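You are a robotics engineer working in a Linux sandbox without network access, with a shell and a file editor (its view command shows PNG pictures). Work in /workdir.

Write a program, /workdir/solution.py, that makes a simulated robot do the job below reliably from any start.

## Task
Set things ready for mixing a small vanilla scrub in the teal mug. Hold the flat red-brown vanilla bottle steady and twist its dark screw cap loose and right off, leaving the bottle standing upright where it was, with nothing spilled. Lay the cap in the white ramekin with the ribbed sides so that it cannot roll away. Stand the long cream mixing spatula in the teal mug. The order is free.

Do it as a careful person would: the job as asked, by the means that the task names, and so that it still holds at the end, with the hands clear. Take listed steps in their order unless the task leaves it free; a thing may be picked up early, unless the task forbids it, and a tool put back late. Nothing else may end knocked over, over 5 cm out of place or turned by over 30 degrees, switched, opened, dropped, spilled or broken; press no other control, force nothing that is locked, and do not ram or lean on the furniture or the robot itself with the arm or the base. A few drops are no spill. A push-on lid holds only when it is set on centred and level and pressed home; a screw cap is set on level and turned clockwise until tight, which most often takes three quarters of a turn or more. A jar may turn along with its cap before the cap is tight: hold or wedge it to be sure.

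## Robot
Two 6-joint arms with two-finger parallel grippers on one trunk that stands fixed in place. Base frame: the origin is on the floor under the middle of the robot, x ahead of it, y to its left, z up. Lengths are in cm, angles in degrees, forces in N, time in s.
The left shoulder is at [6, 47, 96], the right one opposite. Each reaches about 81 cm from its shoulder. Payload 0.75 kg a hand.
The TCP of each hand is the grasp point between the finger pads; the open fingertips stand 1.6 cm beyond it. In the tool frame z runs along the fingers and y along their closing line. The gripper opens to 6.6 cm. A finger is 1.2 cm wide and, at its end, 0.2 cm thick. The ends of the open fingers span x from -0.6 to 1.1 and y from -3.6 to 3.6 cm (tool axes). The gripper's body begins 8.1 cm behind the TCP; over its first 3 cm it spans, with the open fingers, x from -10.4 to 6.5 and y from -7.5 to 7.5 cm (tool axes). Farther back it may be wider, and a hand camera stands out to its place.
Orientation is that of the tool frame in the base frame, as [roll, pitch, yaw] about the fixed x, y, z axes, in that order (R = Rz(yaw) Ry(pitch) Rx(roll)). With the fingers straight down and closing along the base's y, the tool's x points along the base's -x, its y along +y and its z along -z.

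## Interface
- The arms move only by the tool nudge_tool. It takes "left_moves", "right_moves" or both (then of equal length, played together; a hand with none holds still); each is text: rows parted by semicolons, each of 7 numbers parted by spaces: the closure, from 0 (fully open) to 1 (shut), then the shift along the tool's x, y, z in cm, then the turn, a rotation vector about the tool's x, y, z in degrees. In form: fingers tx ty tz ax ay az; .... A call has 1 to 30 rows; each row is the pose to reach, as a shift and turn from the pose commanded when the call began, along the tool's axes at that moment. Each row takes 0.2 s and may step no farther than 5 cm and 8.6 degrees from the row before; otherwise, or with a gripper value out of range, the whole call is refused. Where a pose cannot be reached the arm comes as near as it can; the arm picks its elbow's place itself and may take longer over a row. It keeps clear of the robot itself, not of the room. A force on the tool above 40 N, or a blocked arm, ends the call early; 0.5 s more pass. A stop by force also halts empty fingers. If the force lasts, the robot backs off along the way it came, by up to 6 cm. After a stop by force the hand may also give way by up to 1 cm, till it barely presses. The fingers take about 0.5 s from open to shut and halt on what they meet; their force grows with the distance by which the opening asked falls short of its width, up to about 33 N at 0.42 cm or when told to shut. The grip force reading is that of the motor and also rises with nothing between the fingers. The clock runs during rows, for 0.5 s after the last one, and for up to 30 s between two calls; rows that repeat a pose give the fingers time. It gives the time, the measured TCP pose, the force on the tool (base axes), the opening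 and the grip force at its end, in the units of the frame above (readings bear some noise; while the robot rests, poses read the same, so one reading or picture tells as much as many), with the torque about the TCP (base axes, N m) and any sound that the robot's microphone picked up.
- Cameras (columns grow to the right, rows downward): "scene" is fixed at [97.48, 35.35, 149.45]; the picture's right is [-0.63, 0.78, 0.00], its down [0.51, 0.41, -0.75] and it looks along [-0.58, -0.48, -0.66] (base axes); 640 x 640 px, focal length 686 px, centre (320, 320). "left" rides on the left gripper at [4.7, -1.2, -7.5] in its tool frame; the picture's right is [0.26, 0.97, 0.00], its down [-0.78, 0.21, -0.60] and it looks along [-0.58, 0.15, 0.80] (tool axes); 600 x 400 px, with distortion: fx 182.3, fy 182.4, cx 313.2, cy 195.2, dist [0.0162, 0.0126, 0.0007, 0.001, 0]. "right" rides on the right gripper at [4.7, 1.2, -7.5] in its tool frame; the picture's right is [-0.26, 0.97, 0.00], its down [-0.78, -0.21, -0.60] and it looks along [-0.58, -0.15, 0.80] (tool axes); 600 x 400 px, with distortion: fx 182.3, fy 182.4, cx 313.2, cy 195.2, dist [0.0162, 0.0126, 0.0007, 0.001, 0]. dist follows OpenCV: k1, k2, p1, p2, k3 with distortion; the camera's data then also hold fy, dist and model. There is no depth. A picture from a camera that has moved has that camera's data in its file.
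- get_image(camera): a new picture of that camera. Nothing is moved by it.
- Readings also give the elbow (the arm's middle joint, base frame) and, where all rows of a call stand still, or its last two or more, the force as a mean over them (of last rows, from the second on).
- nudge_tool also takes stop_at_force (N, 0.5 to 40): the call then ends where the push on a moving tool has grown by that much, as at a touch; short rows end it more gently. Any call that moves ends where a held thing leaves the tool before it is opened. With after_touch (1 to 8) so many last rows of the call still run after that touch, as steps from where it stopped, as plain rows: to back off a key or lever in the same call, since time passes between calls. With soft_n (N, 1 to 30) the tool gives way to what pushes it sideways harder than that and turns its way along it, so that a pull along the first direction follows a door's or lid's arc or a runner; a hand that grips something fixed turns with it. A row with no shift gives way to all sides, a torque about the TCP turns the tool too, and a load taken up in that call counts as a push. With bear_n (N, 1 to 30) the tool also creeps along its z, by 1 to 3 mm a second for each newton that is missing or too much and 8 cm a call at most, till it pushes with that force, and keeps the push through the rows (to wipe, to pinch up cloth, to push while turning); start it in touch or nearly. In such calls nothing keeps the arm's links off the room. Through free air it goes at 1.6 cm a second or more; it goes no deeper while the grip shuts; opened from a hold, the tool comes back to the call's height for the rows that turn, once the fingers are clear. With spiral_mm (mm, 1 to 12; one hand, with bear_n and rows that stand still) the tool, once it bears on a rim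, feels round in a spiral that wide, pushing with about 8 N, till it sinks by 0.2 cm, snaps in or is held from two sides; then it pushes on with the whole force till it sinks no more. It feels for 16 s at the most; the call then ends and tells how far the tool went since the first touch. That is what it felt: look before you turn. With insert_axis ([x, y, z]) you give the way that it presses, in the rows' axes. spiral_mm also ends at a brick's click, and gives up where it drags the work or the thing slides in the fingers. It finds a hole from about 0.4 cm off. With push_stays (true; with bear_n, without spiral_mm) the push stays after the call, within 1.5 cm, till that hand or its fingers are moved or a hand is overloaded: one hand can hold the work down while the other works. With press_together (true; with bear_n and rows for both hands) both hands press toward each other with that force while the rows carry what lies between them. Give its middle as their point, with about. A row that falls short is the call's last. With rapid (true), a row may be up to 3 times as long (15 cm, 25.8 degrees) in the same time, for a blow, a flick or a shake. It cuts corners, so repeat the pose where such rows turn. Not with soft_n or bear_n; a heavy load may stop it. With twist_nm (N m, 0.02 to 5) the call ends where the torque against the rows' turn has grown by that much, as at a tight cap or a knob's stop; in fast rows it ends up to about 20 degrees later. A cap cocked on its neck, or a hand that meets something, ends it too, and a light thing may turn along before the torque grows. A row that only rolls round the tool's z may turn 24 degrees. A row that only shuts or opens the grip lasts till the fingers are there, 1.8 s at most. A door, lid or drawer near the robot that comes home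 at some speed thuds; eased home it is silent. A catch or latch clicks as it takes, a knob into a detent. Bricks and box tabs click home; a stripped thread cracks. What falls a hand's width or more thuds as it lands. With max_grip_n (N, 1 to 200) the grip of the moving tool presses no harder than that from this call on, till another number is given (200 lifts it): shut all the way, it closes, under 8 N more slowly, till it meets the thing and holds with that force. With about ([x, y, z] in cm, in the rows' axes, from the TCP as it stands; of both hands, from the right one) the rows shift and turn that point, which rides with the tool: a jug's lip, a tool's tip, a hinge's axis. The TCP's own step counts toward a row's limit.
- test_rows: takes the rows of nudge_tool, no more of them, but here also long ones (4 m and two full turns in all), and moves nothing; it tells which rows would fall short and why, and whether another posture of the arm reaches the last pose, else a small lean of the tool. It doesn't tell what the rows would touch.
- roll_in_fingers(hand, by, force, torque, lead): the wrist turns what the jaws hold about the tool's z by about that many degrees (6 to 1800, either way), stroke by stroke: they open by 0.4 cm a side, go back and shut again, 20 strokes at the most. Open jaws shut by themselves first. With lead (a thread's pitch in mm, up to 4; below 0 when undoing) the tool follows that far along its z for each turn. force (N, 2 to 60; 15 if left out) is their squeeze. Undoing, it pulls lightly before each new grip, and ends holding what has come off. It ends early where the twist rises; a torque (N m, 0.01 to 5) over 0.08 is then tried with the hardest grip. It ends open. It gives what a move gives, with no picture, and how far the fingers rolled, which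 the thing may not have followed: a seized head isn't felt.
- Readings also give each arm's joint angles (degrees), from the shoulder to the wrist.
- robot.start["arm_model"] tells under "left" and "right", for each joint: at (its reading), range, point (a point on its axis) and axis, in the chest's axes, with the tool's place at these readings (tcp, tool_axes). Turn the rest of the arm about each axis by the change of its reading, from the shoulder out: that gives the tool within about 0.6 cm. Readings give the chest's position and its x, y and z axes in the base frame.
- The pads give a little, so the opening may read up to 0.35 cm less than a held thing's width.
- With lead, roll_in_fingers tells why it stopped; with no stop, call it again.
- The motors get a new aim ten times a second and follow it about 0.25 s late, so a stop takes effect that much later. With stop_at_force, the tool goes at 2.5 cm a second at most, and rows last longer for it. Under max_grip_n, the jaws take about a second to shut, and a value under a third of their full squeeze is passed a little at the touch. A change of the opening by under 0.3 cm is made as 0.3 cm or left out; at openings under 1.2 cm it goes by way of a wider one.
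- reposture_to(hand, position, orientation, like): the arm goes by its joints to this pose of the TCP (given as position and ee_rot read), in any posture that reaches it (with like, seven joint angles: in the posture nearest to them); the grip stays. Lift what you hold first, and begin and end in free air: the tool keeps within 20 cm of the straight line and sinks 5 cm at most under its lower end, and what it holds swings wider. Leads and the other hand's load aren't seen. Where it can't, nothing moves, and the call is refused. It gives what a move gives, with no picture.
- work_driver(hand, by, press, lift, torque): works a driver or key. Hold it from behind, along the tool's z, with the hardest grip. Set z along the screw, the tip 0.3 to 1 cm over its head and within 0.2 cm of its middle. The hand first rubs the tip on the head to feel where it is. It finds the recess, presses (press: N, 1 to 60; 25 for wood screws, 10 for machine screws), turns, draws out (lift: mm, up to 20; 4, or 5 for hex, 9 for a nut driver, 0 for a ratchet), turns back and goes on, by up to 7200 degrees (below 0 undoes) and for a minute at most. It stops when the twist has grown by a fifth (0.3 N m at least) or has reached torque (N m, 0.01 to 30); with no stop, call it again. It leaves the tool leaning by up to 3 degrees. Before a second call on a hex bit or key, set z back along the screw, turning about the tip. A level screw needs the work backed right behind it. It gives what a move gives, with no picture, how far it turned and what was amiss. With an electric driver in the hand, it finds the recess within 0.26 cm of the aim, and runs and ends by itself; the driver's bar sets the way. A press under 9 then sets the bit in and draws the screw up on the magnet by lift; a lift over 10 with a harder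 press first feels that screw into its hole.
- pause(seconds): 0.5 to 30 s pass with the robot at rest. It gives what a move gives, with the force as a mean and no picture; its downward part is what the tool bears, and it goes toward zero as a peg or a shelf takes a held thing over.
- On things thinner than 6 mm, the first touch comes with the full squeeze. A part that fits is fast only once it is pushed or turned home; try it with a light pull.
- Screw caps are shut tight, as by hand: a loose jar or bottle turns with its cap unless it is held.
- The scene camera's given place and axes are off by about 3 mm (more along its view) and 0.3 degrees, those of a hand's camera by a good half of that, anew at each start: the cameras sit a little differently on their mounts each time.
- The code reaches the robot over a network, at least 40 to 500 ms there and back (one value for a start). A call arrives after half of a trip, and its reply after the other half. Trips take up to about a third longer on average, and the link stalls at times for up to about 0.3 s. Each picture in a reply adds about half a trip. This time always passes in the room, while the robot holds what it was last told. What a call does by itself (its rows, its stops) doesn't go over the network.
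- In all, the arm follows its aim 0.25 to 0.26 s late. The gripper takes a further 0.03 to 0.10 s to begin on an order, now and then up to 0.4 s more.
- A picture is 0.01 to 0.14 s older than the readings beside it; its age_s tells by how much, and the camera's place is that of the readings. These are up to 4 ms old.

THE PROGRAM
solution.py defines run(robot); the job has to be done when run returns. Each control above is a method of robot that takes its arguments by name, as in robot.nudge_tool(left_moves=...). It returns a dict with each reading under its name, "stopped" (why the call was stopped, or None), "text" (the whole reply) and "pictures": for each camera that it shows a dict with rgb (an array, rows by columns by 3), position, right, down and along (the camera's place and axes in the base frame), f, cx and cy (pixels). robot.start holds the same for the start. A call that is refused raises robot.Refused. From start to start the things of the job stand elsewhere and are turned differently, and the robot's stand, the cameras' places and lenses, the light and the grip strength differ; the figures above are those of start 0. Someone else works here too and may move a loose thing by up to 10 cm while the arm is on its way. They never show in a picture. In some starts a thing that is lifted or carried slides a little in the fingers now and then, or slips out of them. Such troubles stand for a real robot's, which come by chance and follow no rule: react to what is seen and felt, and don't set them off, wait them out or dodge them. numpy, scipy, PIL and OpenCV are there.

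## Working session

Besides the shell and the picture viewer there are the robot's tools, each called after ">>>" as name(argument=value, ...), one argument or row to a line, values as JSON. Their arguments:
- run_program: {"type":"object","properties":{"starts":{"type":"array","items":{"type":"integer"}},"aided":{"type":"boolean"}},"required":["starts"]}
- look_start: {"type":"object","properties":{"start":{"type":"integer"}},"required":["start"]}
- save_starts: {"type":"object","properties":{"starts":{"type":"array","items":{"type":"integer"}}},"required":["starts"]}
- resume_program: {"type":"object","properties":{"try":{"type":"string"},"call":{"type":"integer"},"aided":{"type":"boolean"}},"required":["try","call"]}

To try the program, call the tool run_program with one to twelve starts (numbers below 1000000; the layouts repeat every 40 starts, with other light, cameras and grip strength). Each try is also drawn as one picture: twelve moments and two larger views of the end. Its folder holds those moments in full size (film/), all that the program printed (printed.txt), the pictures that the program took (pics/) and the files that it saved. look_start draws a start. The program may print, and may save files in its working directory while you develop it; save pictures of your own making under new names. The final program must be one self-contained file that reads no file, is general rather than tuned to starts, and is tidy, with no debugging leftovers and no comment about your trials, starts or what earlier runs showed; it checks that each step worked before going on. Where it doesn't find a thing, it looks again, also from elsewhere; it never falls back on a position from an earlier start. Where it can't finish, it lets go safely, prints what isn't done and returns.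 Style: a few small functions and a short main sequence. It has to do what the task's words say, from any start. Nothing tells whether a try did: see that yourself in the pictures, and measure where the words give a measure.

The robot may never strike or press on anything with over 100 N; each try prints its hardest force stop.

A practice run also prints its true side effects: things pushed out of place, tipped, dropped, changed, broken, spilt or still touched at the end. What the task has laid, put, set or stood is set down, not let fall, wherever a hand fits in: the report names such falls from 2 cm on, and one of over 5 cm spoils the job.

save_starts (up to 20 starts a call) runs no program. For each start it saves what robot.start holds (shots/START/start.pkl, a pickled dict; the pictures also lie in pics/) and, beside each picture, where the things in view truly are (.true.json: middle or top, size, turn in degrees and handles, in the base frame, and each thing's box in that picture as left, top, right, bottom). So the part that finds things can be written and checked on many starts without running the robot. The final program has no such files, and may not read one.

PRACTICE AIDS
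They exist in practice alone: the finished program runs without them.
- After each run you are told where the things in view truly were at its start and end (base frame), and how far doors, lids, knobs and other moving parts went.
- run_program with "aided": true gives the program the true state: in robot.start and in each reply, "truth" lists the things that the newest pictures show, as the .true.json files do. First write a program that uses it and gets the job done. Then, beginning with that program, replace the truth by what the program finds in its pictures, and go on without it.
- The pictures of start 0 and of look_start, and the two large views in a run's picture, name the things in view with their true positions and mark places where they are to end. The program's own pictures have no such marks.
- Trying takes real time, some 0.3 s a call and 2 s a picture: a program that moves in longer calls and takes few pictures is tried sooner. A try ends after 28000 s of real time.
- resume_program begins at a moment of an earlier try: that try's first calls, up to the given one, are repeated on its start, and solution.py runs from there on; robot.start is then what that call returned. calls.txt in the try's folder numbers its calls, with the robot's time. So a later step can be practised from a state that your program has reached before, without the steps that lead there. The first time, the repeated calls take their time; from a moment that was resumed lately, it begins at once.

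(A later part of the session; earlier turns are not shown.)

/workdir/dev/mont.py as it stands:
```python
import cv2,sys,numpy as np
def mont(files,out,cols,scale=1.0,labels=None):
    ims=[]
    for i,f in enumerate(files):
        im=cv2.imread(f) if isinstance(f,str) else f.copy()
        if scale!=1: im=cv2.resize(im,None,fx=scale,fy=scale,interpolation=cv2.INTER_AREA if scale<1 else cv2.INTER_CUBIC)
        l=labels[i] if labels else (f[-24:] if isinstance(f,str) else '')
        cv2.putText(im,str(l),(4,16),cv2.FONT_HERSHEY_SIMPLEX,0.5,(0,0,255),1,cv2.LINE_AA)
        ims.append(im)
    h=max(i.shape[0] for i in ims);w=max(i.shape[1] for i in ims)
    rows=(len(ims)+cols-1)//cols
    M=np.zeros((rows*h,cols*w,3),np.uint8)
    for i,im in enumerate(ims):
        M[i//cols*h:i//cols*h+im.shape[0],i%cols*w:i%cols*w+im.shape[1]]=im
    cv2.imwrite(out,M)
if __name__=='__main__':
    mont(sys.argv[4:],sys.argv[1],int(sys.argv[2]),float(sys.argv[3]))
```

```bash
cd /workdir; cat src/g_steps.py; cat dev/mk.sh dev/wrap.py dev/ed.py dev/lib.py dev/p1.py dev/p2.py
```

```text
# ---------------------------------------------------------------- handling things

def take(bench, arm, thing, grasp):
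    """Shut the fingers on a thing, having looked on the way that it is still there."""
    arm.grip(grasp.opening)
    bench.travel(arm, reach(bench, arm, thing, grasp)[1][0])
    bench.check()
    flat = grasp.pose.p[2] < 2.5
    for back, within in ((APPROACH / 2, .4), (.5 * flat, .15)):
        bench.look(arm, thing)
        arm.settle((thing.pose @ grasp.pose).back(back), within=within)
    bench.look(arm, thing)
    if flat:
        arm.glide((thing.pose @ grasp.pose).moved(-.5 * UP), .3)
    else:
        arm.settle(thing.pose @ grasp.pose)
    note('at', (thing.pose @ grasp.pose).offset_to(arm.tool()))
    arm.grip(0)
    note('took', thing.shape, arm.opening, (thing.pose @ grasp.pose).offset_to(arm.tool()))
    if abs(arm.opening - grasp.width) > .75:
        raise Trouble(f"the {arm.side} hand missed the {thing.shape}")
    arm.load, arm.grasp = thing, replace(grasp.square or grasp, width=arm.opening)


def still_held(arm):
    if arm.opening < min(arm.grasp.width - .6, 1):
        raise Trouble(f"the {arm.load.shape} slipped out of the {arm.side} hand")


def lift(arm, height, pace=1.5):
    """Raise a hand by up to some height, as far as its arm reaches."""
    for rise in np.arange(height, .9, -1.5):
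        if arm.trace(arm.tool().toward(arm.tool().moved(rise * UP), (.5, 1)), arm.q):
            return arm.glide(arm.tool().moved(rise * UP), pace)


def set_down(arm, goal):
    """Lower what a hand holds onto the table; the fingers stay shut."""
    arm.settle((goal @ arm.grasp.pose).moved(1.2 * UP), 1, within=.25)
    arm.glide((goal @ arm.grasp.pose).moved(-.3 * UP), .3)
    note('set', goal.offset_to(arm.load.pose), arm.opening)
    still_held(arm)
    arm.load.pose = on_table(*arm.load.pose.p[:2], bearing(arm.load.pose.R[:, 0]))
    arm.load = None


def let_go(arm, opening):
    arm.load = None
    arm.grip(opening)
    arm.glide(arm.tool().back(APPROACH).moved(.3 * UP))


def carry_low(bench, arm, goal):
    """Move the upright bottle to another place, close over the table."""
    height = low_carry(bench, arm, arm.load, arm.grasp, arm.q, goal)[1]
    if not height:
        raise Trouble("no clear way to carry the bottle")
    arm.settle(arm.tool().moved(height * UP), .5, within=.4)
    still_held(arm)
    arm.glide((goal @ arm.grasp.pose).moved(height * UP), .8)
    still_held(arm)
    set_down(arm, goal)


def swung(bench, arm):
    """Check on a held thing, and tell if it now hangs otherwise in the fingers than was thought."""
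    still_held(arm)
    if arm.load.shape != "spatula":
        return False
    before = arm.load.pose
    arm.load.pose = hanging([bench.picture(camera) for camera in ("scene", *SIDE)], arm.load, arm.tool().back(-1.4).p)
    arm.grasp = replace(arm.grasp, pose=arm.load.pose.inverse() @ arm.tool())
    return np.linalg.norm((arm.load.pose.place([8, 0, 0]) - before.place([8, 0, 0]))[:2]) > 2


def lay_aside(bench, arm, site):
    """Carry a flat thing over the others and lay it on the table."""
    path = reach(bench, arm, arm.load, arm.grasp, site)[1]
    bench.travel(arm, arm.postures((site @ arm.grasp.pose).moved(3 * UP), path[-1])[0])
    if not swung(bench, arm):
        set_down(arm, site)
        let_go(arm, arm.grasp.opening)
        bench.rest()


def stow(bench, arm, at, over):
    """Carry a held thing over its vessel and, if it still hangs as planned, lower it in and leave it."""
    name = arm.load.shape
    vessel = bench.things[VESSELS[name]]
    inside = (vessel.pose.inverse() @ at) @ arm.grasp.pose.inverse()
    bench.travel(arm, over)
    bench.check()
    bench.look(arm, vessel)
    if swung(bench, arm):
        return
    at = at.moved((vessel.pose @ inside).place([8 * (name == "spatula"), 0, 0])
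                  - (at @ arm.grasp.pose.inverse()).place([8 * (name == "spatula"), 0, 0]))
    arm.settle(at.moved((SHAPES[vessel.shape].bulk[3] + .5) * UP), within=.3)
    arm.settle(at.moved(2 * UP), 1, within=.25)
    arm.glide(at, .4)
    note('stow', at.offset_to(arm.tool()))
    bench.picture(arm.side);bench.picture('scene')
    still_held(arm)
    bench.tried.add(name)
    let_go(arm, arm.grasp.width + (1.6 if name == "spatula" else .6))
    arm.grip(WIDEST)
    del bench.things[name]
    if not bench.find_stowed([bench.picture(arm.side), bench.picture("scene")], name):
        raise Trouble(f"the {name} is not seen in the {vessel.shape}")
    bench.travel(arm, REST)


def put_in(bench, name):
    """Bring a thing into its vessel, by way of the table and the other hand if need be."""
    for _ in range(6):
        if name in bench.stowed:
            return
        thing, site = bench.things[name], None
        arm = bench.carrying(thing)
        if not arm:
            arm, grasp, site = plan_stowing(bench, thing)
            take(bench, arm, thing, grasp)
            lift(arm, 12)
            site = None if swung(bench, arm) else site
        plan = not site and stowing(bench, arm, thing, arm.grasp.pose)[1]
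        if plan:
            stow(bench, arm, *plan)
        elif site := site or (relay(bench, thing, [(0, arm, arm.grasp, None)])[1] or [None])[-1]:
            lay_aside(bench, arm, site)
        else:
            break
    raise Trouble(f"no way to bring the {name} to the {VESSELS[name]}")


# ---------------------------------------------------------------- the bottle

def hold_bottle(bench, bottle):
    """Take hold of the bottle where it stands or, if the hands cannot both work there, close by."""
    for _ in range(3):
        holder, grasp, site, ready = plan_uncapping(bench, bottle)
        stays = site is bottle.pose
        take(bench, holder, bottle, grasp)
        bench.home = bench.home or bottle.pose
        if not stays:
            carry_low(bench, holder, site)
        holder.load = None
        if ready:
            return holder
        let_go(holder, grasp.opening)
        bench.rest()
    raise Trouble("no way to hold the bottle and turn its cap")


def gives_way(arm):
    """Pull lightly at the cap, and tell if it parts from the bottle in the other hand."""
    start, before = arm.tool(), arm.tool().p[2] - arm.partner.tool().p[2]
    with contextlib.suppress(Stopped):
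        arm.glide(start.moved(.9 * UP), .3)
    parted = arm.tool().p[2] - arm.partner.tool().p[2] - before
    note('pull %.2f' % parted, arm.tool().p - start.p, arm.opening)
    if parted < .5:
        arm.glide(start, .4)
    return parted >= .5


def twist_off(bench, arm, bottle, grasp):
    """Turn the cap stroke by stroke till it comes away in the fingers."""
    for stroke in range(24):
        start = Pose(bottle.pose.p + (grasp.pose.p[2] + min(.04 * stroke, .4)) * UP, grasp.pose.R)
        arm.settle(start, 2.5, within=.2)
        arm.grip(0)
        note('stroke', stroke, arm.opening, start.offset_to(arm.tool()))
        if abs(arm.opening - grasp.width) > .35:
            raise Trouble(f"the {arm.side} hand missed the cap")
        arm.glide(arm.tool().moved(0, STROKE * UP), 2.5)
        note('turned', start.offset_to(arm.tool()), (bottle.pose @ arm.partner.grasp.pose).offset_to(arm.partner.tool()))
        if gives_way(arm):
            return
        arm.grip(3.8)
    raise Trouble("the cap does not come off")


def uncap(bench):
    bottle = bench.things["bottle"]
    if bottle.shape != "capped":
        return
    holder = hold_bottle(bench, bottle)
    twists = picks(bench, bottle, TWISTS, on_table(*bottle.pose.p[:2]), [holder.partner])
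    plan = twister(twists, holder, holder.balls())[1]
    if not plan:
        raise Trouble("no way to turn the cap")
    arm, grasp, path = plan
    arm.grip(grasp.opening)
    bench.travel(arm, path[0])
    for back in (APPROACH / 2, 1.5):
        bench.look(arm)
        arm.settle((on_table(*bottle.pose.p[:2]) @ grasp.pose).back(back), within=.3)
    bench.look(arm)
    twist_off(bench, arm, bottle, grasp)
    cap = Thing("cap", Pose(arm.tool().p - (grasp.pose.p[2] - CAP_SEAT) * UP, np.eye(3)))
    arm.load, arm.grasp = cap, replace(grasp, pose=cap.pose.inverse() @ arm.tool(), stroke=0)
    bench.things["cap"], bench.shapes["cap"], bench.shapes["bottle"], bottle.shape = cap, "cap", "bottle", "bottle"
    lift(arm, 3, .5)
    bench.picture('scene'); bench.picture(holder.side); bench.picture(arm.side)
    still_held(arm)
    if not stowing(bench, arm, cap, arm.grasp.pose)[0] < 40:
        bench.travel(arm, REST)
        put_back(bench)


def put_back(bench):
    """Leave the bottle standing where it was found."""
    bottle = bench.things["bottle"]
    away = np.linalg.norm(bottle.pose.offset_to(bench.home) / [1, 1, 1, 10, 10, 10]) > 1.5
    for arm in bench.free_arms():
        if arm.closure == 1:
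            if away and low_carry(bench, arm, bottle, arm.grasp, arm.q, bench.home)[1]:
                arm.load, away = bottle, False
                carry_low(bench, arm, bench.home)
            let_go(arm, arm.grasp.opening)
    bench.rest()
    if away:
        plan = carrier(bench, bottle, picks(bench, bottle, CARRIES + HOLDS), bench.home)[1]
        if not plan:
            raise Trouble("no way to put the bottle back")
        arm, grasp = plan
        take(bench, arm, bottle, grasp)
        carry_low(bench, arm, bench.home)
        let_go(arm, grasp.opening)
        bench.rest()


# ---------------------------------------------------------------- the job

def back_off(bench):
    """After a trouble: free the hands of all but a safely held cap or spatula, and raise them."""
    for arm in sorted(bench.arms.values(), key=lambda arm: -arm.tool().p[2]):
        with contextlib.suppress(Trouble, bench.robot.Refused):
            if arm.load and arm.opening < .6:
                bench.things = {name: thing for name, thing in bench.things.items() if thing is not arm.load}
                arm.load = None
            if arm.load and arm.load.shape in VESSELS:
                lift(arm, 6)
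            elif arm.tool().p[2] < TABLE + 20:
                if arm.load:
                    set_down(arm, on_table(*arm.load.pose.p[:2], bearing(arm.load.pose.R[:, 0])))
                let_go(arm, max(arm.opening + 1.5, 3.6))
            if not arm.load:
                arm.grip(WIDEST)


def run(robot):
    bench = Bench(robot)
    for attempt in range(ATTEMPTS):
        try:
            bench.survey(spread=1 + attempt % 3 / 2)
            put_in(bench, "spatula")
            uncap(bench)
            put_in(bench, "cap")
            put_back(bench)
            bench.check()
            return print("Done.")
        except (Trouble, robot.Refused) as trouble:
            print(f"Trouble: {trouble}")
            note('TROUBLE', trouble)
            back_off(bench)
    print("Not done")


ATTEMPTS = 3
#!/bin/bash
# mk.sh [final | extra files...]
cd /workdir
python - "$@" <<'P'
import sys,glob
parts=[open(f).read().rstrip('\n') for f in sorted(glob.glob('src/[a-y]_*.py'))]
if sys.argv[1:]!=['final']: parts+=[open(f'dev/{n}.py').read().strip('\n') for n in sys.argv[1:]+['wrap']]
open('solution.py','w').write('\n\n\n'.join(parts)+'\n')
P
python -m py_compile solution.py && wc -l solution.py


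import pickle as _pickle, traceback as _tb, time as _time
_run = run
class _Dog(BaseException): pass
class _Proxy:
    def __init__(s, robot):
        s._r = robot; s.start = robot.start; s.Refused = robot.Refused; s.log = [('start', {}, robot.start)]
    def __getattr__(s, name):
        f = getattr(s._r, name)
        def g(**k):
            _flush()
            try: o = f(**k)
            except s.Refused as e:
                s.log.append((name, k, {'refused': str(e)})); note('REFUSED', name, e); raise
            s.log.append((name, k, o))
            if o.get('stopped'): note('STOPPED', name, o['stopped'])
            return o
        return g
_P = None
def note(*a):
    with open('notes.txt', 'a') as f: print('[%d]' % (len(_P.log) - 1), *a, file=f)
def run(robot):
    global _P
    np.set_printoptions(precision=2, suppress=True, linewidth=200)
    _P = _Proxy(robot); t = _time.process_time()
    import signal
    def _dog(*a): raise _Dog()
    signal.signal(signal.SIGPROF, _dog); signal.setitimer(signal.ITIMER_PROF, 420, 5)
    signal.signal(signal.SIGALRM, _dog); signal.setitimer(signal.ITIMER_REAL, 1800, 5)
    try: _run(_P)
    except (Exception, _Dog): note(_tb.format_exc()); print(_tb.format_exc()[-500:])
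    finally:
        signal.setitimer(signal.ITIMER_PROF, 0); signal.setitimer(signal.ITIMER_REAL, 0)
        _flush()
        note('cpu %.0f' % (_time.process_time() - t))
        _pickle.dump(_P.log, open('log.pkl', 'wb'))
def _overlay(v, things, tag):
    im = v.rgb[..., ::-1].astype(np.uint8).copy()
    cs, _ = cv2.findContours(v.hidden, cv2.RETR_LIST, cv2.CHAIN_APPROX_SIMPLE); cv2.drawContours(im, cs, -1, (255, 100, 0), 1)
    for t in things:
        try:
            for u in v.project(t.pose.place(outline(v, t, 90)[0])): cv2.circle(im, tuple(int(x) for x in np.rint(u)), 0, (0, 0, 255), -1)
        except Exception: pass
    cv2.imwrite('ov_%03d_%s.jpg' % (tag, v.name), im, [cv2.IMWRITE_JPEG_QUALITY, 95])
_picture = Bench.picture
_pending = []
def _flush():
    for b, v, tag in _pending: _overlay(v, list(b.things.values()) + b.clutter, tag)
    _pending.clear()
def _pic(s, camera):
    v = _picture(s, camera); _pending.append((s, v, len(_P.log) - 1)); return v
Bench.picture = _pic
def sub(f,a,b,new):
    f='/workdir/src/'+f;s=open(f).read();i=s.index(a);j=s.index(b,i) if b else len(s)
    open(f,'w').write(s[:i]+new+s[j:])
def rep(f,a,b):
    f='/workdir/src/'+f;s=open(f).read();assert a in s,(f,a);open(f,'w').write(s.replace(a,b))
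import glob,sys,pickle,json,time
for f in sorted(glob.glob('/workdir/src/[a-y]_*.py')): exec(compile(open(f).read(),f,'exec'))
sys.path.insert(0,'/workdir/dev')
from truth import truth,start
from mont import mont
np.set_printoptions(precision=2,suppress=True,linewidth=200)
def q6(o,h): return np.delete(o[h+'_joint angles'],2)
def true_things(T):
    if isinstance(T,list): T={t['name']:t for t in T}
    D={}
    for k,n,sh in [('bottle','vanilla extract bottle','capped'),('mug','mug','mug'),('ramekin','ramekin','ramekin'),('spatula','mixing spatula','spatula')]:
        if n not in T: continue
        t=T[n];c=np.array(t['centre'][:2])
        if k=='mug': c=c-1.87*rz(t['yaw'])[:2,0]
        D[k]=Thing(sh,on_table(*c,t['yaw']))
    return D
def read_pose(o,h): return Pose(np.array(o[h+'_position']),Rotation.from_euler('xyz',o[h+'_ee_rot'],degrees=True).as_matrix())
def mkview(o,name):
    v=View(name,o['pictures'][name])
    for h in SIDE:
        if h==name: v.hide_fingers(read_pose(o,h),o[h+'_grip_width'])
        else: v.hide_balls(arm_balls(h,*forward(h,q6(o,h)),o[h+'_grip_width']))
    return v
def draw(v,things,scale=1,mask=True):
    im=cv2.resize(v.rgb[...,::-1].astype(np.uint8),None,fx=scale,fy=scale,interpolation=cv2.INTER_CUBIC)
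    if mask:
        cs,_=cv2.findContours(cv2.resize(v.hidden,None,fx=scale,fy=scale),cv2.RETR_LIST,cv2.CHAIN_APPROX_SIMPLE);cv2.drawContours(im,cs,-1,(255,100,0),1)
    for t in things:
        P,N=outline(v,t,90)
        for u in v.project(t.pose.place(P)): cv2.circle(im,tuple(int(x) for x in np.rint((u+.5)*scale-.5)),0 if scale<2 else 1,(0,0,255),-1)
    return im
def note(*a): print(*a,flush=True)
def true_clutter(i):
    T=truth(i);e=T['eucalyptus oil bottle'];a=e['yaw']+70;o=np.array([*e['centre'][:2],0])
    tf=lambda x,y:(o+rz(a)@[x-51.5,y-12.5,0])[:2]
    C=[Thing(s,on_table(*tf(x,y))) for s,x,y in[('vial',51.5,12.5),('jar',55.5,0),('jar',63,11.5),('vial',60,-11.5),('vial',63.5,-18.5),('jar',75.5,-2.6)]]
    L=(GRID-o)@rz(a)+[51.5,12.5,0]
    return C,np.minimum(L[...,0]-20.5,20-L[...,1]).clip(0)
class R0:
    def __init__(s,st): s.start=st
def true_bench(i):
    b=Bench(R0(start(i)));b.things=true_things(truth(i));b.clutter,b.depth=true_clutter(i);m=b.things['mug'].pose
    b.handle=Thing('handle',Pose(m.p+5.7*m.R[:,0],m.R))
    for a in b.arms.values(): a.q=REST.copy()
    return b
from lib import *
for i in (map(int,sys.argv[1:]) if len(sys.argv)>1 else range(40)):
    b=true_bench(i);T=b.things;t=time.time();out=[]
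    def note(*a): out.extend(a)
    import lib;lib.note=note
    try: plan_stowing(b,T['spatula'])
    except (Trouble,KeyError) as e: pass
    t1=time.time();T.pop('spatula',0);out.append('\n    ')
    try:
        h,g,site,ready=plan_uncapping(b,T['bottle'])
        if ready:
            p=reach(b,h,T['bottle'],g,site)[1]
            c,(a,tg,path)=twister(picks(b,T['bottle'],TWISTS,on_table(*site.p[:2])),h,h.balls(p[-1],g.width))
            out.append('twist %.0f tilt %.0f elbow %.0f q5 %.0f hold elbow %.0f'%(c,np.degrees(np.arccos(-tg.pose.R[2,2])),path[:,2].min(),abs(path[:,4]).min(),p[:,2].min()))
            cap=Thing('cap',site);out.append('cap %.0f'%stowing(b,a,cap,Pose(-9*UP,np.eye(3))@tg.pose)[0])
    except Trouble as e: pass
    print(i,*[str(x).replace('array','').replace('np.float64','') for x in out],'| %.0f %.0f s'%(t1-t,time.time()-t1),flush=True)
from lib import *
for i in map(int,sys.argv[1:]):
    b=true_bench(i);t=time.time();print(i,end=' ')
    try: plan_stowing(b,b.things['spatula'])
    except Trouble: pass
```

```bash
cd /workdir; bash dev/mk.sh; nproc; free -g; cat dev/lg.py dev/sh.py; cd dev; timeout 500 python p1.py 8 14 36 3 7
```

```text
1477 solution.py
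2
               total        used        free      shared  buff/cache   available
Mem:               3           0           3           0           0           3
Swap:              0           0           0
import sys,glob,pickle,numpy as np
rn=sorted(glob.glob('/workdir/runs/'+sys.argv[1]+'*'))[0];L=pickle.load(open(rn+'/log.pkl','rb'))
a,b=map(int,sys.argv[2].split('-'))
for k in range(a,min(b+1,len(L))):
    n,kw,o=L[k]
    if n=='get_image' or 'refused' in o: print(k,n,kw.get('camera'),o.get('refused',''));continue
    print(k,n[:6],*[x[0] for x in kw if x.endswith('moves')],'t%.0f'%o['time'],*['| %s %s q%s w%.2f'%(h[0],np.round(o[h+'_position'],1).tolist(),np.round(o[h+'_joint angles'])[[0,1,3,4,5,6]].astype(int).tolist(),o[h+'_grip_width']) for h in (sys.argv[3:] or ['left','right'])],o['stopped'] or '')
import sys,glob,pickle,cv2
from mont import mont
rn=glob.glob('/workdir/runs/'+sys.argv[1]+'*')[0];cols=int(sys.argv[2]);sc=float(sys.argv[3])
L=pickle.load(open(rn+'/log.pkl','rb'));ims=[];lab=[]
idx=[k for a in sys.argv[4:] for k in (range(int(a.split('-')[0]),int(a.split('-')[-1])+1))]
for k in idx:
    if k<len(L) and L[k][0]=='get_image':
        f=glob.glob(rn+'/ov_%03d_*'%k);im=cv2.imread(f[0]) if f else list(L[k][2]['pictures'].values())[0]['rgb'][...,::-1]
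        ims.append(cv2.resize(im,(480,480)) if im.shape[0]==640 and len(idx)>3 else im);lab.append('%d %s'%(k,L[k][1]['camera']))
mont(ims,'/workdir/dev/z.png',cols,sc,lab)
8 plan_stowing 4.7 spatula ('left', (-4.0), (0.0), False, None) 
     plan_uncapping 24.8 ('left', 2.5, (52.0), ([0., 0., 0.]), True) twist 20 tilt 20 elbow 49 q5 52 hold elbow 86 cap 14 | 0 1 s
14 plan_stowing 66.3 spatula ('left', (-0.0), (20.0), False, ([ -3.,  -1., -30.])) 
     plan_uncapping 11.7 ('right', 2.5, (60.0), ([0., 0., 0.]), True) twist 11 tilt 20 elbow 57 q5 48 hold elbow 92 cap 13 | 5 1 s
36 plan_stowing 2.9 spatula ('left', (-4.0), (0.0), False, None) 
     plan_uncapping 23.6 ('left', 2.5, (52.0), ([0., 0., 0.]), True) twist 22 tilt 20 elbow 45 q5 59 hold elbow 95 cap 76 | 0 0 s
3 plan_stowing 55.5 spatula ('left', (-5.0), (20.0), False, ([-6., -0., 30.])) 
     plan_uncapping 25.3 ('right', 4.6, (60.0), ([0., 0., 0.]), True) twist 13 tilt 20 elbow 51 q5 54 hold elbow 60 cap 13 | 5 1 s
7 plan_stowing 65.3 spatula ('left', (-3.0), (0.0), False, None) 
     plan_uncapping 28.0 ('right', 2.5, (60.0), ([0., 0., 0.]), True) twist 13 tilt 20 elbow 50 q5 50 hold elbow 75 cap 13 | 4 1 s
```

>>> run_program(
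  starts=[8,36],
)

```text
start 8: the program ran to its end; ended at 306 s after 235 calls; force stops 0; side effects: none; picture: runs/017_start8/film.png
truly, at the start (base frame, cm): vanilla extract bottle middle [44.2, -0.9, 81.1], turned -85.0 degrees; vanilla cap middle [44.2, -0.9, 85.8], turned -85.0 degrees; table ramekin top [28.0, 5.9, 76.8], turned -123.0 degrees; mixing spatula middle [41.6, 11.9, 76.2], turned -59.0 degrees; mug middle [40.5, -11.2, 80.7], turned 150.0 degrees; ramekin middle [28.0, 5.9, 78.3], turned -123.0 degrees; lid middle [51.5, 12.5, 83.4], turned -70.0 degrees; lid middle [60.0, -11.5, 83.4], turned -105.0 degrees; gift jar lid middle [55.5, 0.0, 81.1], turned -90.0 degrees; lid middle [63.5, -18.5, 83.4], turned -80.0 degrees; eucalyptus oil bottle middle [51.5, 12.5, 80.0], turned -70.0 degrees; tea tree oil bottle middle [60.0, -11.5, 80.0], turned -105.0 degrees; small gift jar middle [55.5, 0.0, 78.8], turned -90.0 degrees; lavender oil bottle middle [63.5, -18.5, 80.0], turned -80.0 degrees; metal screw band middle [58.5, -35.1, 76.8], turned -60.0 degrees
truly, at the end (base frame, cm): vanilla extract bottle middle [44.4, -1.0, 81.1], turned -85.0 degrees; vanilla cap middle [27.7, 6.3, 77.5], turned -168.0 degrees; table ramekin top [28.0, 5.9, 76.8], turned -123.0 degrees; mixing spatula middle [44.0, -12.8, 83.9], turned 165.0 degrees; mug middle [40.5, -11.2, 80.7], turned 150.0 degrees; lid middle [51.5, 12.5, 83.4], turned -70.0 degrees; eucalyptus oil bottle middle [51.5, 12.5, 80.0], turned -70.0 degrees; ramekin middle [28.0, 5.9, 78.3], turned -123.0 degrees; metal screw band middle [58.5, -35.1, 76.8], turned -60.0 degrees; flat metal lid middle [58.5, -35.2, 76.1], turned -76.0 degrees; lid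 middle [63.5, -18.5, 83.4], turned -80.0 degrees; lid middle [60.0, -11.5, 83.4], turned -105.0 degrees; honey bottle middle [61.6, -45.9, 78.8], turned -66.0 degrees; lavender oil bottle middle [63.5, -18.5, 80.0], turned -80.0 degrees; tea tree oil bottle middle [60.0, -11.5, 80.0], turned -105.0 degrees; gift jar lid middle [63.0, 11.5, 81.1], turned -50.0 degrees
truly, parts that move: dial turns from 0 (shut) to 355 (open) degrees: 0 at the start, 0 to 0 on the way, 0 at the end
Trouble: the right arm was stopped: stopped in row 9 (right hand): the held thing left the tool; the commanded pose is now the measured one
Done.

start 36: the program ran to its end; ended at 206 s after 165 calls; force stops 0; side effects: none; picture: runs/017_start36/film.png
truly, at the start (base frame, cm): vanilla extract bottle middle [43.7, 2.9, 81.1], turned -84.0 degrees; vanilla cap middle [43.7, 2.9, 85.8], turned -84.0 degrees; table ramekin top [31.4, 20.0, 76.8], turned 91.0 degrees; mixing spatula middle [44.0, 17.5, 76.2], turned -69.0 degrees; mug middle [33.1, -7.3, 80.7], turned -149.0 degrees; ramekin middle [31.4, 20.0, 78.3], turned 91.0 degrees; lid middle [51.5, 17.5, 83.4], turned -70.0 degrees; lid middle [60.0, -6.5, 83.4], turned -105.0 degrees; gift jar lid middle [55.5, 5.0, 81.1], turned -90.0 degrees; eucalyptus oil bottle middle [51.5, 17.5, 80.0], turned -70.0 degrees; tea tree oil bottle middle [60.0, -6.5, 80.0], turned -105.0 degrees; lid middle [63.5, -13.5, 83.4], turned -80.0 degrees; small gift jar middle [55.5, 5.0, 78.8], turned -90.0 degrees; lavender oil bottle middle [63.5, -13.5, 80.0], turned -80.0 degrees; gift jar lid middle [63.0, 16.5, 81.1], turned -50.0 degrees; metal screw band middle [58.5, -30.2, 76.8], turned -60.0 degrees
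truly, at the end (base frame, cm): vanilla extract bottle middle [43.8, 2.8, 81.1], turned -84.0 degrees; vanilla cap middle [29.9, 17.3, 77.5], turned 166.0 degrees; table ramekin top [31.0, 18.8, 76.8], turned 91.0 degrees; mixing spatula middle [34.4, -8.4, 83.9], turned 87.0 degrees; mug middle [33.1, -7.3, 80.7], turned -149.0 degrees; ramekin middle [31.0, 18.8, 78.3], turned 91.0 degrees; lid middle [51.5, 17.5, 83.4], turned -70.0 degrees; eucalyptus oil bottle middle [51.5, 17.5, 80.0], turned -70.0 degrees; metal screw band middle [58.5, -30.2, 76.8], turned -60.0 degrees; flat metal lid middle [58.5, -30.2, 76.1], turned -76.0 degrees; honey bottle middle [61.6, -40.9, 78.8], turned -66.0 degrees; lid middle [63.5, -13.5, 83.4], turned -80.0 degrees; gift jar lid middle [63.0, 16.5, 81.1], turned -50.0 degrees; gift jar lid middle [55.5, 5.0, 81.1], turned -90.0 degrees; lid middle [60.0, -6.5, 83.4], turned -105.0 degrees; quilted glass jar middle [61.1, -49.9, 81.1], turned -90.0 degrees
truly, parts that move: dial turns from 0 (shut) to 355 (open) degrees: 0 at the start, 0 to 0 on the way, 0 at the end
Done.
```

```bash
cd /workdir; cat runs/017_start8/notes.txt | cut -c1-190
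```

```text
[17] plan_stowing 4.6 spatula ('left', np.float64(-4.0), np.float64(0.0), False, None)
[20] check mug 1.00 0.99 [-0.    0.16  0.  ]
[20] check capped 1.00 0.95 [-0.02  0.05  0.  ]
[20] check ramekin 1.00 0.95 [ 0.1  -0.02  0.  ]
[20] check spatula 0.97 1.07 [-0.07 -0.07  0.  ]
[21] look left spatula 1.00 0.81 [-0.11 -0.1  -0.12  2.19  0.19  1.98  0.05 -0.17 -0.    0.06 -0.47  0.23] [41.52 11.19 76.  ]
[23] look left spatula 1.00 1.01 [-0.16 -0.1  -0.13  2.27  0.19  1.91  0.03 -0.17 -0.05 -0.03 -0.51  0.32] [41.48 11.14 76.  ]
[28] look left spatula 1.00 0.79 [-0.23 -0.1  -0.15  2.37  0.17  1.84  0.   -0.15 -0.11 -0.26 -0.63  0.46] [41.52 11.13 76.  ]
[29] at [ 0.03  0.08 -0.03 -0.11 -0.17  0.35]
[30] took spatula 1.16 [ 0.02 -0.02  0.01 -0.18 -0.25  0.15]
[34] hanging (-1, 0) [130. 222.  60.] [130. 224.  60.]
[39] check mug 0.89 1.11 [0.01 0.16 0.  ]
[39] check capped 0.48 1.04 [0.07 0.15 0.  ]
[39] check ramekin 1.00 1.02 [ 0.1  -0.05  0.  ]
[40] look left mug 0.10 1.19 [-0.23 -0.1  -0.14  2.37  0.15  1.84  0.   -0.15 -0.11 -0.25 -0.6   0.45] [ 42.02 -12.85  76.  ]
[43] hanging (0, 0) [127. 224.  76.] [127. 224.  76.]
[49] stow [ 0.01  0.05 -0.1   0.17 -0.02  0.03]
[56] spatula_in 348 3 [59, 52]
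[58] plan_uncapping 21.3 ('left', 2.5, np.float64(52.0), array([0., 0., 0.]), True)
[62] check mug 0.76 1.10 [-0.03  0.17  0.  ]
[62] check capped 1.00 0.98 [0.02 0.07 0.  ]
[62] check ramekin 1.00 0.96 [ 0.06 -0.03  0.  ]
[63] look left capped 1.00 0.75 [-0.25 -0.23  0.25  2.33 -0.45  2.03 -0.01 -0.03  0.03  0.77 -0.31  0.19] [43.9  -1.91 76.  ]
[65] look left capped 1.00 0.67 [-0.27 -0.26  0.31  2.38 -0.57  2.02 -0.03  0.03  0.12  1.25 -0.4   0.12] [43.95 -1.9  76.  ]
[67] look left capped 1.00 0.56 [-0.33 -0.18  0.29  2.42 -0.61  1.94 -0.05  0.06 -0.01  0.95 -0.56  0.28] [44.   -1.75 76.  ]
[68] at [ 0.06  0.01 -0.08  0.02 -0.08  0.12]
[69] took capped 2.48 [ 0.04  0.   -0.04  0.32  0.03 -0.11]
[78] stroke 0 2.23 [ 0.24 -0.08  0.09  0.08 -0.41 -0.14]
[79] turned [ 0.22 -0.12  0.14  0.19 -0.13 49.75] [ 0.15 -0.2   0.1   0.13 -0.57 -0.47]
[80] pull 0.12 [ 0.05 -0.17  0.59] 2.23
[86] stroke 1 2.22 [ 0.26 -0.09  0.19  0.03 -0.47 -0.09]
[87] turned [ 0.28 -0.23  0.24  0.25 -0.34 49.3 ] [ 0.2  -0.29  0.39 -0.15 -0.85 -0.61]
[88] pull -0.08 [ 0.02 -0.18  0.38] 2.22
[94] stroke 2 2.2 [ 0.15 -0.21  0.06 -0.15 -0.19 -0.36]
[95] turned [ 0.3  -0.46  0.1   0.04 -0.18 48.52] [ 0.13 -0.35  0.46 -0.09 -1.11 -0.9 ]
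[96] pull -0.05 [-0.04 -0.25  0.22] 2.2
[101] stroke 3 2.2 [ 0.18 -0.32 -0.03 -0.61 -0.02  0.15]
[102] turned [ 0.36 -0.54 -0.02 -0.43 -0.05 49.11] [ 0.13 -0.35  0.46 -0.09 -1.11 -0.9 ]
[103] pull 0.17 [-0.04 -0.21  0.38] 2.2
[109] stroke 4 2.2 [ 0.23 -0.04  0.21  0.01 -0.38  0.25]
[110] turned [ 0.34 -0.33  0.11 -0.07  0.23 49.67] [ 0.22 -0.29  0.48 -0.15 -1.06 -0.73]
[111] pull 0.02 [-0.16 -0.26  0.29] 2.2
[117] stroke 5 2.21 [ 0.22  0.04  0.09  0.33 -0.1  -0.49]
[118] turned [ 0.36 -0.12  0.1   0.14  0.42 48.84] [ 0.32 -0.23  0.42 -0.09 -1.03 -0.63]
[119] pull 0.08 [-0.09 -0.24  0.28] 2.2
[125] stroke 6 2.19 [ 0.04 -0.24 -0.05 -0.35  0.17 -0.2 ]
[126] turned [ 0.29 -0.44  0.01 -0.4   0.27 48.71] [ 0.16 -0.38  0.44 -0.15 -1.06 -0.83]
[127] pull 0.03 [-0.07 -0.16  0.32] 2.19
[132] stroke 7 2.16 [ 0.12 -0.19  0.05  0.01  0.09 -0.13]
[133] turned [ 0.38 -0.38  0.12 -0.06 -0.26 49.43] [ 0.17 -0.4   0.54 -0.23 -0.74 -0.53]
[134] pull 0.48 [ 0.01 -0.05  0.48] 2.16
[139] stroke 8 2.2 [ 0.04 -0.02  0.   -0.37 -0.25 -0.36]
[140] turned [ 0.14 -0.02  0.05  0.14 -0.56 49.55] [ 0.11 -0.33  0.36 -0.05 -0.48 -0.46]
[141] pull 0.42 [-0.02 -0.08  0.42] 2.2
[146] stroke 9 2.21 [-0.05 -0.09  0.01 -0.17 -0.32 -0.43]
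[147] STOPPED nudge_tool stopped in row 9 (right hand): the held thing left the tool; the commanded pose is now the measured one
[147] TROUBLE the right arm was stopped: stopped in row 9 (right hand): the held thing left the tool; the commanded pose is now the measured one
[158] spatula_in 342 3 [52]
[172] plan_uncapping 19.9 ('left', 2.5, np.float64(60.0), array([0., 0., 0.]), True)
[178] check mug 0.76 1.06 [-0.07  0.12  0.  ]
[178] check capped 0.81 0.86 [0.02 0.1  0.  ]
[178] check ramekin 1.00 0.96 [ 0.01 -0.12  0.  ]
[179] look left capped 1.00 0.67 [-0.5   0.09  0.2   2.68 -0.64  1.92 -0.17 -0.03  0.18  1.   -0.79  0.16] [43.9  -4.06 76.  ]
[181] look left capped 1.00 0.57 [-0.53  0.14  0.17  2.71 -0.64  1.92 -0.2   0.08  0.22  1.05 -0.9   0.11] [43.93 -4.03 76.  ]
[183] look left capped 1.00 0.65 [-0.55  0.16  0.17  2.72 -0.61  1.9  -0.17  0.1   0.19  1.05 -1.02  0.2 ] [43.93 -3.94 76.  ]
[184] at [ 0.02  0.01 -0.03 -0.    0.06  0.03]
[185] took capped 2.48 [ 0.01  0.02 -0.13  0.46  0.03 -0.27]
[195] stroke 0 2.22 [ 0.15 -0.01 -0.02  0.04 -0.07  0.12]
[196] turned [ 0.1  -0.05 -0.    0.09 -0.34 50.24] [-0.   -0.13 -0.16  0.24 -0.22 -0.53]
[197] pull 0.98 [0.09 0.09 1.04] 2.22
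[208] check mug 0.00 0.00 [0. 0. 0.]
[208] check bottle 0.00 0.00 [0. 0. 0.]
[208] check ramekin 0.79 0.98 [ 0.06 -0.08  0.  ]
[209] look right ramekin 0.53 0.59 [-0.42  0.21  1.09  0.23  0.59 -1.1   0.31 -0.46  0.34 -0.31 -0.28  0.19] [27.87  5.13 76.  ]
[212] stow [-0.09  0.04 -0.06  0.35 -0.02  0.09]
[219] cap_in right 33.9 1.00
[219] cap_in scene 8.4 0.82
[228] set [ 0.13  0.07 -0.12  0.09 -0.1   0.48] 2.48
[235] check mug 0.76 1.06 [0.03 0.14 0.  ]
[235] check bottle 1.00 0.97 [ 0.12 -0.04  0.  ]
[235] check ramekin 0.84 0.96 [0.21 0.02 0.  ]
[235] cpu 23
```

View /workdir/runs/017_start8/film.png

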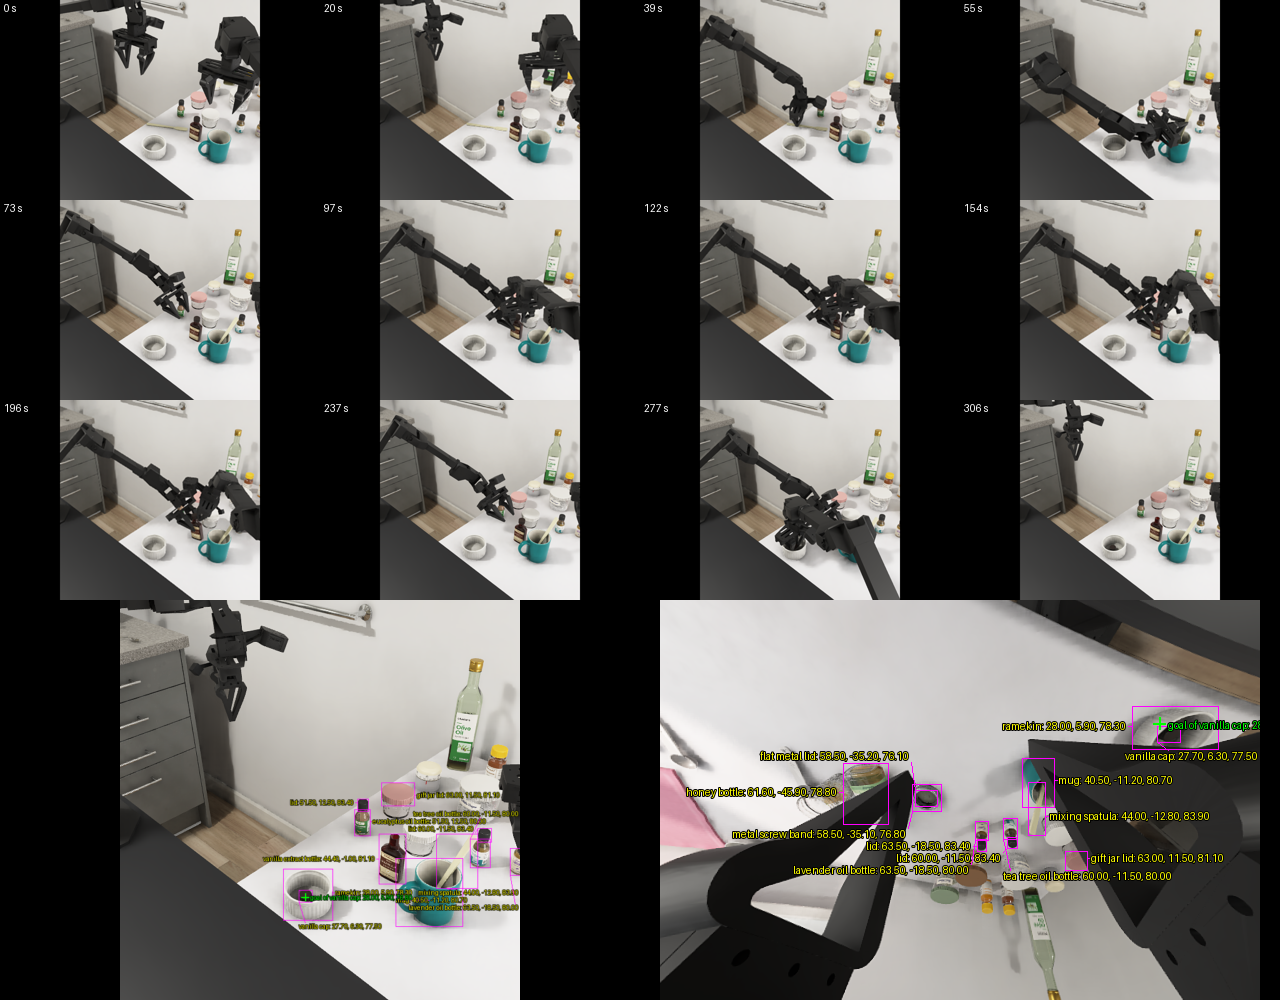

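```bash
cd /workdir; cat runs/017_start36/notes.txt | cut -c1-190
```

```text
[17] plan_stowing 2.6 spatula ('left', np.float64(-4.0), np.float64(0.0), False, None)
[20] check mug 0.07 1.81 [0.14 0.3  0.  ]
[20] check capped 0.00 0.00 [0. 0. 0.]
[20] check ramekin 1.00 1.03 [ 0.01 -0.05  0.  ]
[20] check spatula 0.53 1.06 [-0.09 -0.08  0.  ]
[21] look left spatula 1.00 0.85 [ 0.06  0.08 -0.06  0.54  1.07  0.3  -0.24  0.41  0.16 -0.23  0.35 -0.27] [43.31 17.62 76.  ]
[23] look left spatula 1.00 0.96 [ 0.02  0.13 -0.11  0.56  1.11  0.21 -0.31  0.4   0.08 -0.41  0.28 -0.3 ] [43.27 17.59 76.  ]
[27] look left spatula 1.00 0.97 [-0.08  0.16 -0.14  0.69  1.13  0.11 -0.35  0.39 -0.   -0.59  0.3  -0.04] [43.31 17.59 76.  ]
[28] at [ 0.17 -0.06  0.   -0.42 -0.38  0.06]
[29] took spatula 1.16 [-0.01 -0.32 -0.04 -0.37 -0.3  -0.14]
[33] hanging (0, 0) [ 47. 222.  54.] [ 47. 222.  54.]
[37] check mug 0.71 1.47 [-0.    0.09  0.  ]
[37] check capped 1.00 0.97 [0.03 0.07 0.  ]
[37] check ramekin 1.00 1.07 [-0.    0.02  0.  ]
[38] look left mug 0.00 0.00 [-0.04  0.13 -0.07  0.68  1.03  0.15 -0.34  0.43  0.   -0.5   0.36  0.  ] [33.86 -6.34 76.  ]
[41] hanging (-1, 0) [ 19. 224.  42.] [ 19. 227.  41.]
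[44] stow [ 0.09  0.03 -0.15  0.28 -0.13  0.14]
[51] spatula_in 264 3 [69, 27]
[53] plan_uncapping 22.6 ('left', 2.5, np.float64(60.0), array([0., 0., 0.]), True)
[59] check mug 0.37 0.68 [-0.06  0.07  0.  ]
[59] check capped 0.00 0.00 [0. 0. 0.]
[59] check ramekin 0.80 0.98 [-0.04  0.01  0.  ]
[60] look left capped 1.00 0.88 [ 0.04  0.08  0.08  0.49  0.71  0.2  -0.4   0.56  0.04 -0.13  0.32 -0.34] [43.08  2.96 76.  ]
[62] look left capped 1.00 0.91 [ 0.04  0.11  0.07  0.5   0.72  0.2  -0.39  0.58  0.01 -0.14  0.3  -0.42] [43.12  3.01 76.  ]
[64] look left capped 1.00 0.87 [ 0.02  0.1   0.09  0.51  0.71  0.15 -0.38  0.57  0.01 -0.08  0.16 -0.29] [43.09  2.98 76.  ]
[66] at [ 0.04 -0.01  0.05  0.01  0.01  0.04]
[67] took capped 2.49 [-0.03 -0.   -0.06  0.1   0.13 -0.12]
[76] stroke 0 2.22 [ 0.1   0.04 -0.01  0.52  0.25  0.32]
[77] turned [ 0.07  0.02  0.09  0.2   0.48 50.39] [ 0.16 -0.06  0.01 -0.01 -0.3  -0.45]
[78] pull 0.00 [-0.06 -0.22  0.27] 2.22
[82] stroke 1 2.2 [-0.12 -0.07 -0.13 -0.39  0.3   0.13]
[83] turned [ 0.01 -0.25 -0.11 -0.64  0.1  49.85] [ 0.11 -0.12 -0.05 -0.17 -0.53 -0.81]
[84] pull -0.14 [-0.09 -0.17  0.13] 2.2
[90] stroke 2 2.2 [-0.05  0.03 -0.03 -0.12  0.15  0.05]
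[91] turned [-0.02 -0.07  0.   -0.24  0.1  50.06] [ 0.15 -0.15  0.   -0.24 -0.52 -0.76]
[92] pull 0.07 [ 0.04 -0.16  0.39] 2.2
[98] stroke 3 2.2 [ 0.02  0.03 -0.01  0.08  0.24 -0.09]
[99] turned [ 0.05 -0.01  0.03 -0.09  0.51 50.01] [ 0.21 -0.08 -0.01 -0.2  -0.47 -0.69]
[100] pull -0.08 [-0.2  -0.21  0.25] 2.2
[107] stroke 4 2.2 [-0.05 -0.1  -0.28 -0.22  0.22  0.23]
[108] turned [ 0.07 -0.18 -0.25 -0.41  0.25 50.  ] [ 0.21 -0.08 -0.01 -0.19 -0.56 -0.74]
[109] pull 0.08 [-0.18 -0.19  0.31] 2.2
[114] stroke 5 2.2 [ 0.15  0.12 -0.14  0.37 -0.08 -0.29]
[115] turned [ 0.06  0.11 -0.12  0.14  0.21 49.41] [ 0.21 -0.08 -0.01 -0.19 -0.56 -0.74]
[116] pull 0.09 [-0.03 -0.22  0.41] 2.2
[121] stroke 6 2.2 [ 0.04  0.   -0.04 -0.06  0.22 -0.09]
[122] turned [ 0.04 -0.03 -0.06 -0.27  0.31 49.76] [ 0.23 -0.08  0.   -0.24 -0.52 -0.66]
[123] pull 0.10 [ 0.03 -0.27  0.42] 2.2
[130] stroke 7 2.2 [ 0.06 -0.01 -0.15  0.15 -0.01 -0.11]
[131] turned [ 0.07 -0.08 -0.13 -0.13  0.14 50.  ] [ 0.21 -0.08 -0.01 -0.21 -0.39 -0.64]
[132] pull 0.84 [ 0.08 -0.11  0.84] 2.2
[149] check mug 0.57 1.02 [-0.    0.11  0.  ]
[149] check bottle 1.00 0.89 [ 0.  -0.1  0. ]
[149] check ramekin 0.70 1.03 [0.02 0.01 0.  ]
[150] look right ramekin 0.14 0.87 [ 0.95  0.14  0.01 -1.89 -0.58 -0.71 -0.51  0.27 -0.08 -0.69 -0.97 -0.4 ] [30.71 20.16 76.  ]
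[153] stow [ 0.05  0.32  1.01  0.73 -0.36  0.2 ]
[160] cap_in right 7.1 1.00
[165] check mug 0.71 1.18 [-0.02  0.13  0.  ]
[165] check bottle 1.00 0.89 [ 0.01 -0.08  0.  ]
[165] check ramekin 0.84 0.63 [-0.11 -0.15  0.  ]
[165] cpu 16
```

```bash
cd /workdir/dev; python lg.py 017_start8 131-160; python sh.py 017_start8 3 1 62 158 178 | tail -1; ls ../runs/017_start8/film
```

```text
131 nudge_ r t170 | l [43.9, -0.5, 81.8] q[40, 46, 83, 75, 38, -109] w2.48 | r [43.7, -0.3, 87.0] q[50, 41, 67, 6, 50, -12] w3.79 
132 nudge_ r t171 | l [43.8, -0.6, 81.7] q[40, 46, 83, 75, 38, -109] w2.48 | r [44.0, -0.5, 87.0] q[49, 41, 67, 5, 50, -12] w2.16 
133 nudge_ r t174 | l [43.5, -0.8, 81.7] q[41, 46, 83, 75, 38, -110] w2.48 | r [44.3, -0.8, 87.1] q[44, 49, 51, 20, 70, -70] w2.16 
134 nudge_ r t175 | l [43.5, -0.8, 81.7] q[41, 46, 83, 75, 38, -109] w2.48 | r [44.3, -0.8, 87.5] q[44, 49, 50, 19, 71, -69] w2.16 
135 nudge_ r t177 | l [43.6, -0.7, 81.7] q[41, 46, 83, 75, 38, -109] w2.48 | r [44.4, -0.7, 87.0] q[44, 49, 51, 19, 70, -69] w2.16 
136 nudge_ r t178 | l [43.6, -0.7, 81.7] q[41, 46, 83, 75, 38, -109] w2.48 | r [44.3, -0.6, 87.1] q[44, 49, 51, 20, 70, -70] w3.76 
137 nudge_ r t180 | l [43.6, -0.7, 81.7] q[41, 46, 83, 75, 38, -109] w2.48 | r [44.0, -0.4, 86.8] q[49, 41, 67, 6, 51, -12] w3.76 
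138 nudge_ r t181 | l [43.6, -0.7, 81.7] q[41, 46, 83, 75, 38, -109] w2.48 | r [43.9, -0.3, 87.0] q[50, 41, 67, 5, 51, -12] w3.76 
139 nudge_ r t182 | l [43.6, -0.7, 81.6] q[40, 46, 83, 75, 38, -109] w2.48 | r [44.0, -0.4, 87.0] q[50, 41, 67, 4, 51, -11] w2.20 
140 nudge_ r t185 | l [43.5, -0.8, 81.6] q[41, 46, 83, 75, 38, -109] w2.48 | r [44.1, -0.4, 87.1] q[45, 49, 51, 20, 69, -70] w2.20 
141 nudge_ r t186 | l [43.5, -0.8, 81.6] q[41, 46, 83, 75, 38, -109] w2.48 | r [44.1, -0.5, 87.5] q[45, 49, 50, 19, 71, -69] w2.20 
142 nudge_ r t188 | l [43.6, -0.7, 81.6] q[41, 46, 83, 75, 38, -109] w2.48 | r [44.2, -0.4, 87.4] q[45, 49, 51, 20, 70, -70] w2.20 
143 nudge_ r t189 | l [43.6, -0.7, 81.6] q[41, 46, 83, 75, 38, -109] w2.48 | r [44.2, -0.4, 87.2] q[45, 49, 51, 20, 69, -70] w3.80 
144 nudge_ r t191 | l [43.7, -0.6, 81.6] q[40, 46, 83, 75, 38, -109] w2.48 | r [44.0, -0.5, 86.5] q[49, 42, 67, 6, 51, -13] w3.80 
145 nudge_ r t192 | l [43.7, -0.6, 81.6] q[40, 46, 83, 75, 38, -109] w2.48 | r [43.8, -0.4, 87.1] q[50, 41, 67, 5, 50, -11] w3.80 
146 nudge_ r t193 | l [43.7, -0.6, 81.6] q[40, 46, 83, 75, 38, -109] w2.48 | r [43.8, -0.4, 87.1] q[50, 41, 67, 5, 50, -11] w2.21 
147 nudge_ r t196 | l [43.6, -0.6, 81.5] q[40, 46, 83, 75, 38, -109] w2.48 | r [44.6, -1.3, 87.0] q[44, 49, 52, 19, 70, -70] w0.00 stopped in row 9 (right hand): the held thing left the tool; the commanded pose is now the measured one
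148 nudge_ r t197 | l [43.6, -0.6, 81.5] q[40, 46, 83, 75, 38, -109] w2.48 | r [44.7, -1.2, 87.0] q[44, 49, 52, 19, 69, -69] w3.60 
149 nudge_ r t199 | l [43.7, -0.6, 81.5] q[40, 46, 83, 75, 38, -109] w2.48 | r [45.1, -3.6, 92.8] q[42, 44, 49, 18, 78, -68] w3.60 
150 nudge_ r t200 | l [43.7, -0.6, 81.5] q[40, 46, 83, 75, 38, -109] w2.48 | r [45.3, -3.6, 93.2] q[42, 44, 49, 18, 78, -69] w6.60 
151 nudge_ l t201 | l [43.7, -0.6, 81.5] q[40, 46, 83, 75, 38, -109] w3.98 | r [45.3, -3.6, 93.2] q[42, 44, 49, 18, 78, -69] w6.60 
152 nudge_ l t203 | l [43.4, 4.9, 85.8] q[36, 36, 93, 72, 41, -111] w3.98 | r [45.3, -3.6, 93.3] q[42, 44, 49, 18, 78, -69] w6.60 
153 nudge_ l t204 | l [43.3, 5.0, 85.8] q[35, 35, 93, 72, 42, -110] w6.58 | r [45.3, -3.6, 93.3] q[42, 44, 49, 18, 78, -69] w6.60 
154 repost t206 | l [36.4, 15.0, 98.1] q[34, 12, 96, 32, 68, -50] w6.58 | r [45.3, -3.6, 93.4] q[42, 44, 49, 18, 78, -69] w6.60 
155 repost t207 | l [32.9, 30.1, 106.8] q[32, -8, 98, 0, 90, 0] w6.58 | r [45.3, -3.6, 93.4] q[42, 44, 49, 18, 78, -69] w6.60 
156 repost t209 | l [32.8, 30.2, 106.9] q[32, -8, 98, 0, 90, 0] w6.58 | r [34.9, -27.4, 106.4] q[33, -3, 93, 2, 89, -7] w6.60 
157 repost t210 | l [32.8, 30.2, 106.9] q[32, -8, 98, 0, 90, 0] w6.58 | r [33.0, -30.1, 106.8] q[32, -8, 98, 0, 90, 0] w6.60 
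158 get_image scene 
159 repost t213 | l [30.7, 0.3, 106.0] q[63, 33, 42, -1, 98, -2] w6.58 | r [32.9, -30.2, 106.8] q[32, -8, 98, 0, 90, 0] w6.60 
160 get_image left 
00_0s.png
01_20s.png
02_39s.png
03_55s.png
04_73s.png
05_97s.png
06_122s.png
07_154s.png
08_196s.png
09_237s.png
10_277s.png
11_306s.png
```

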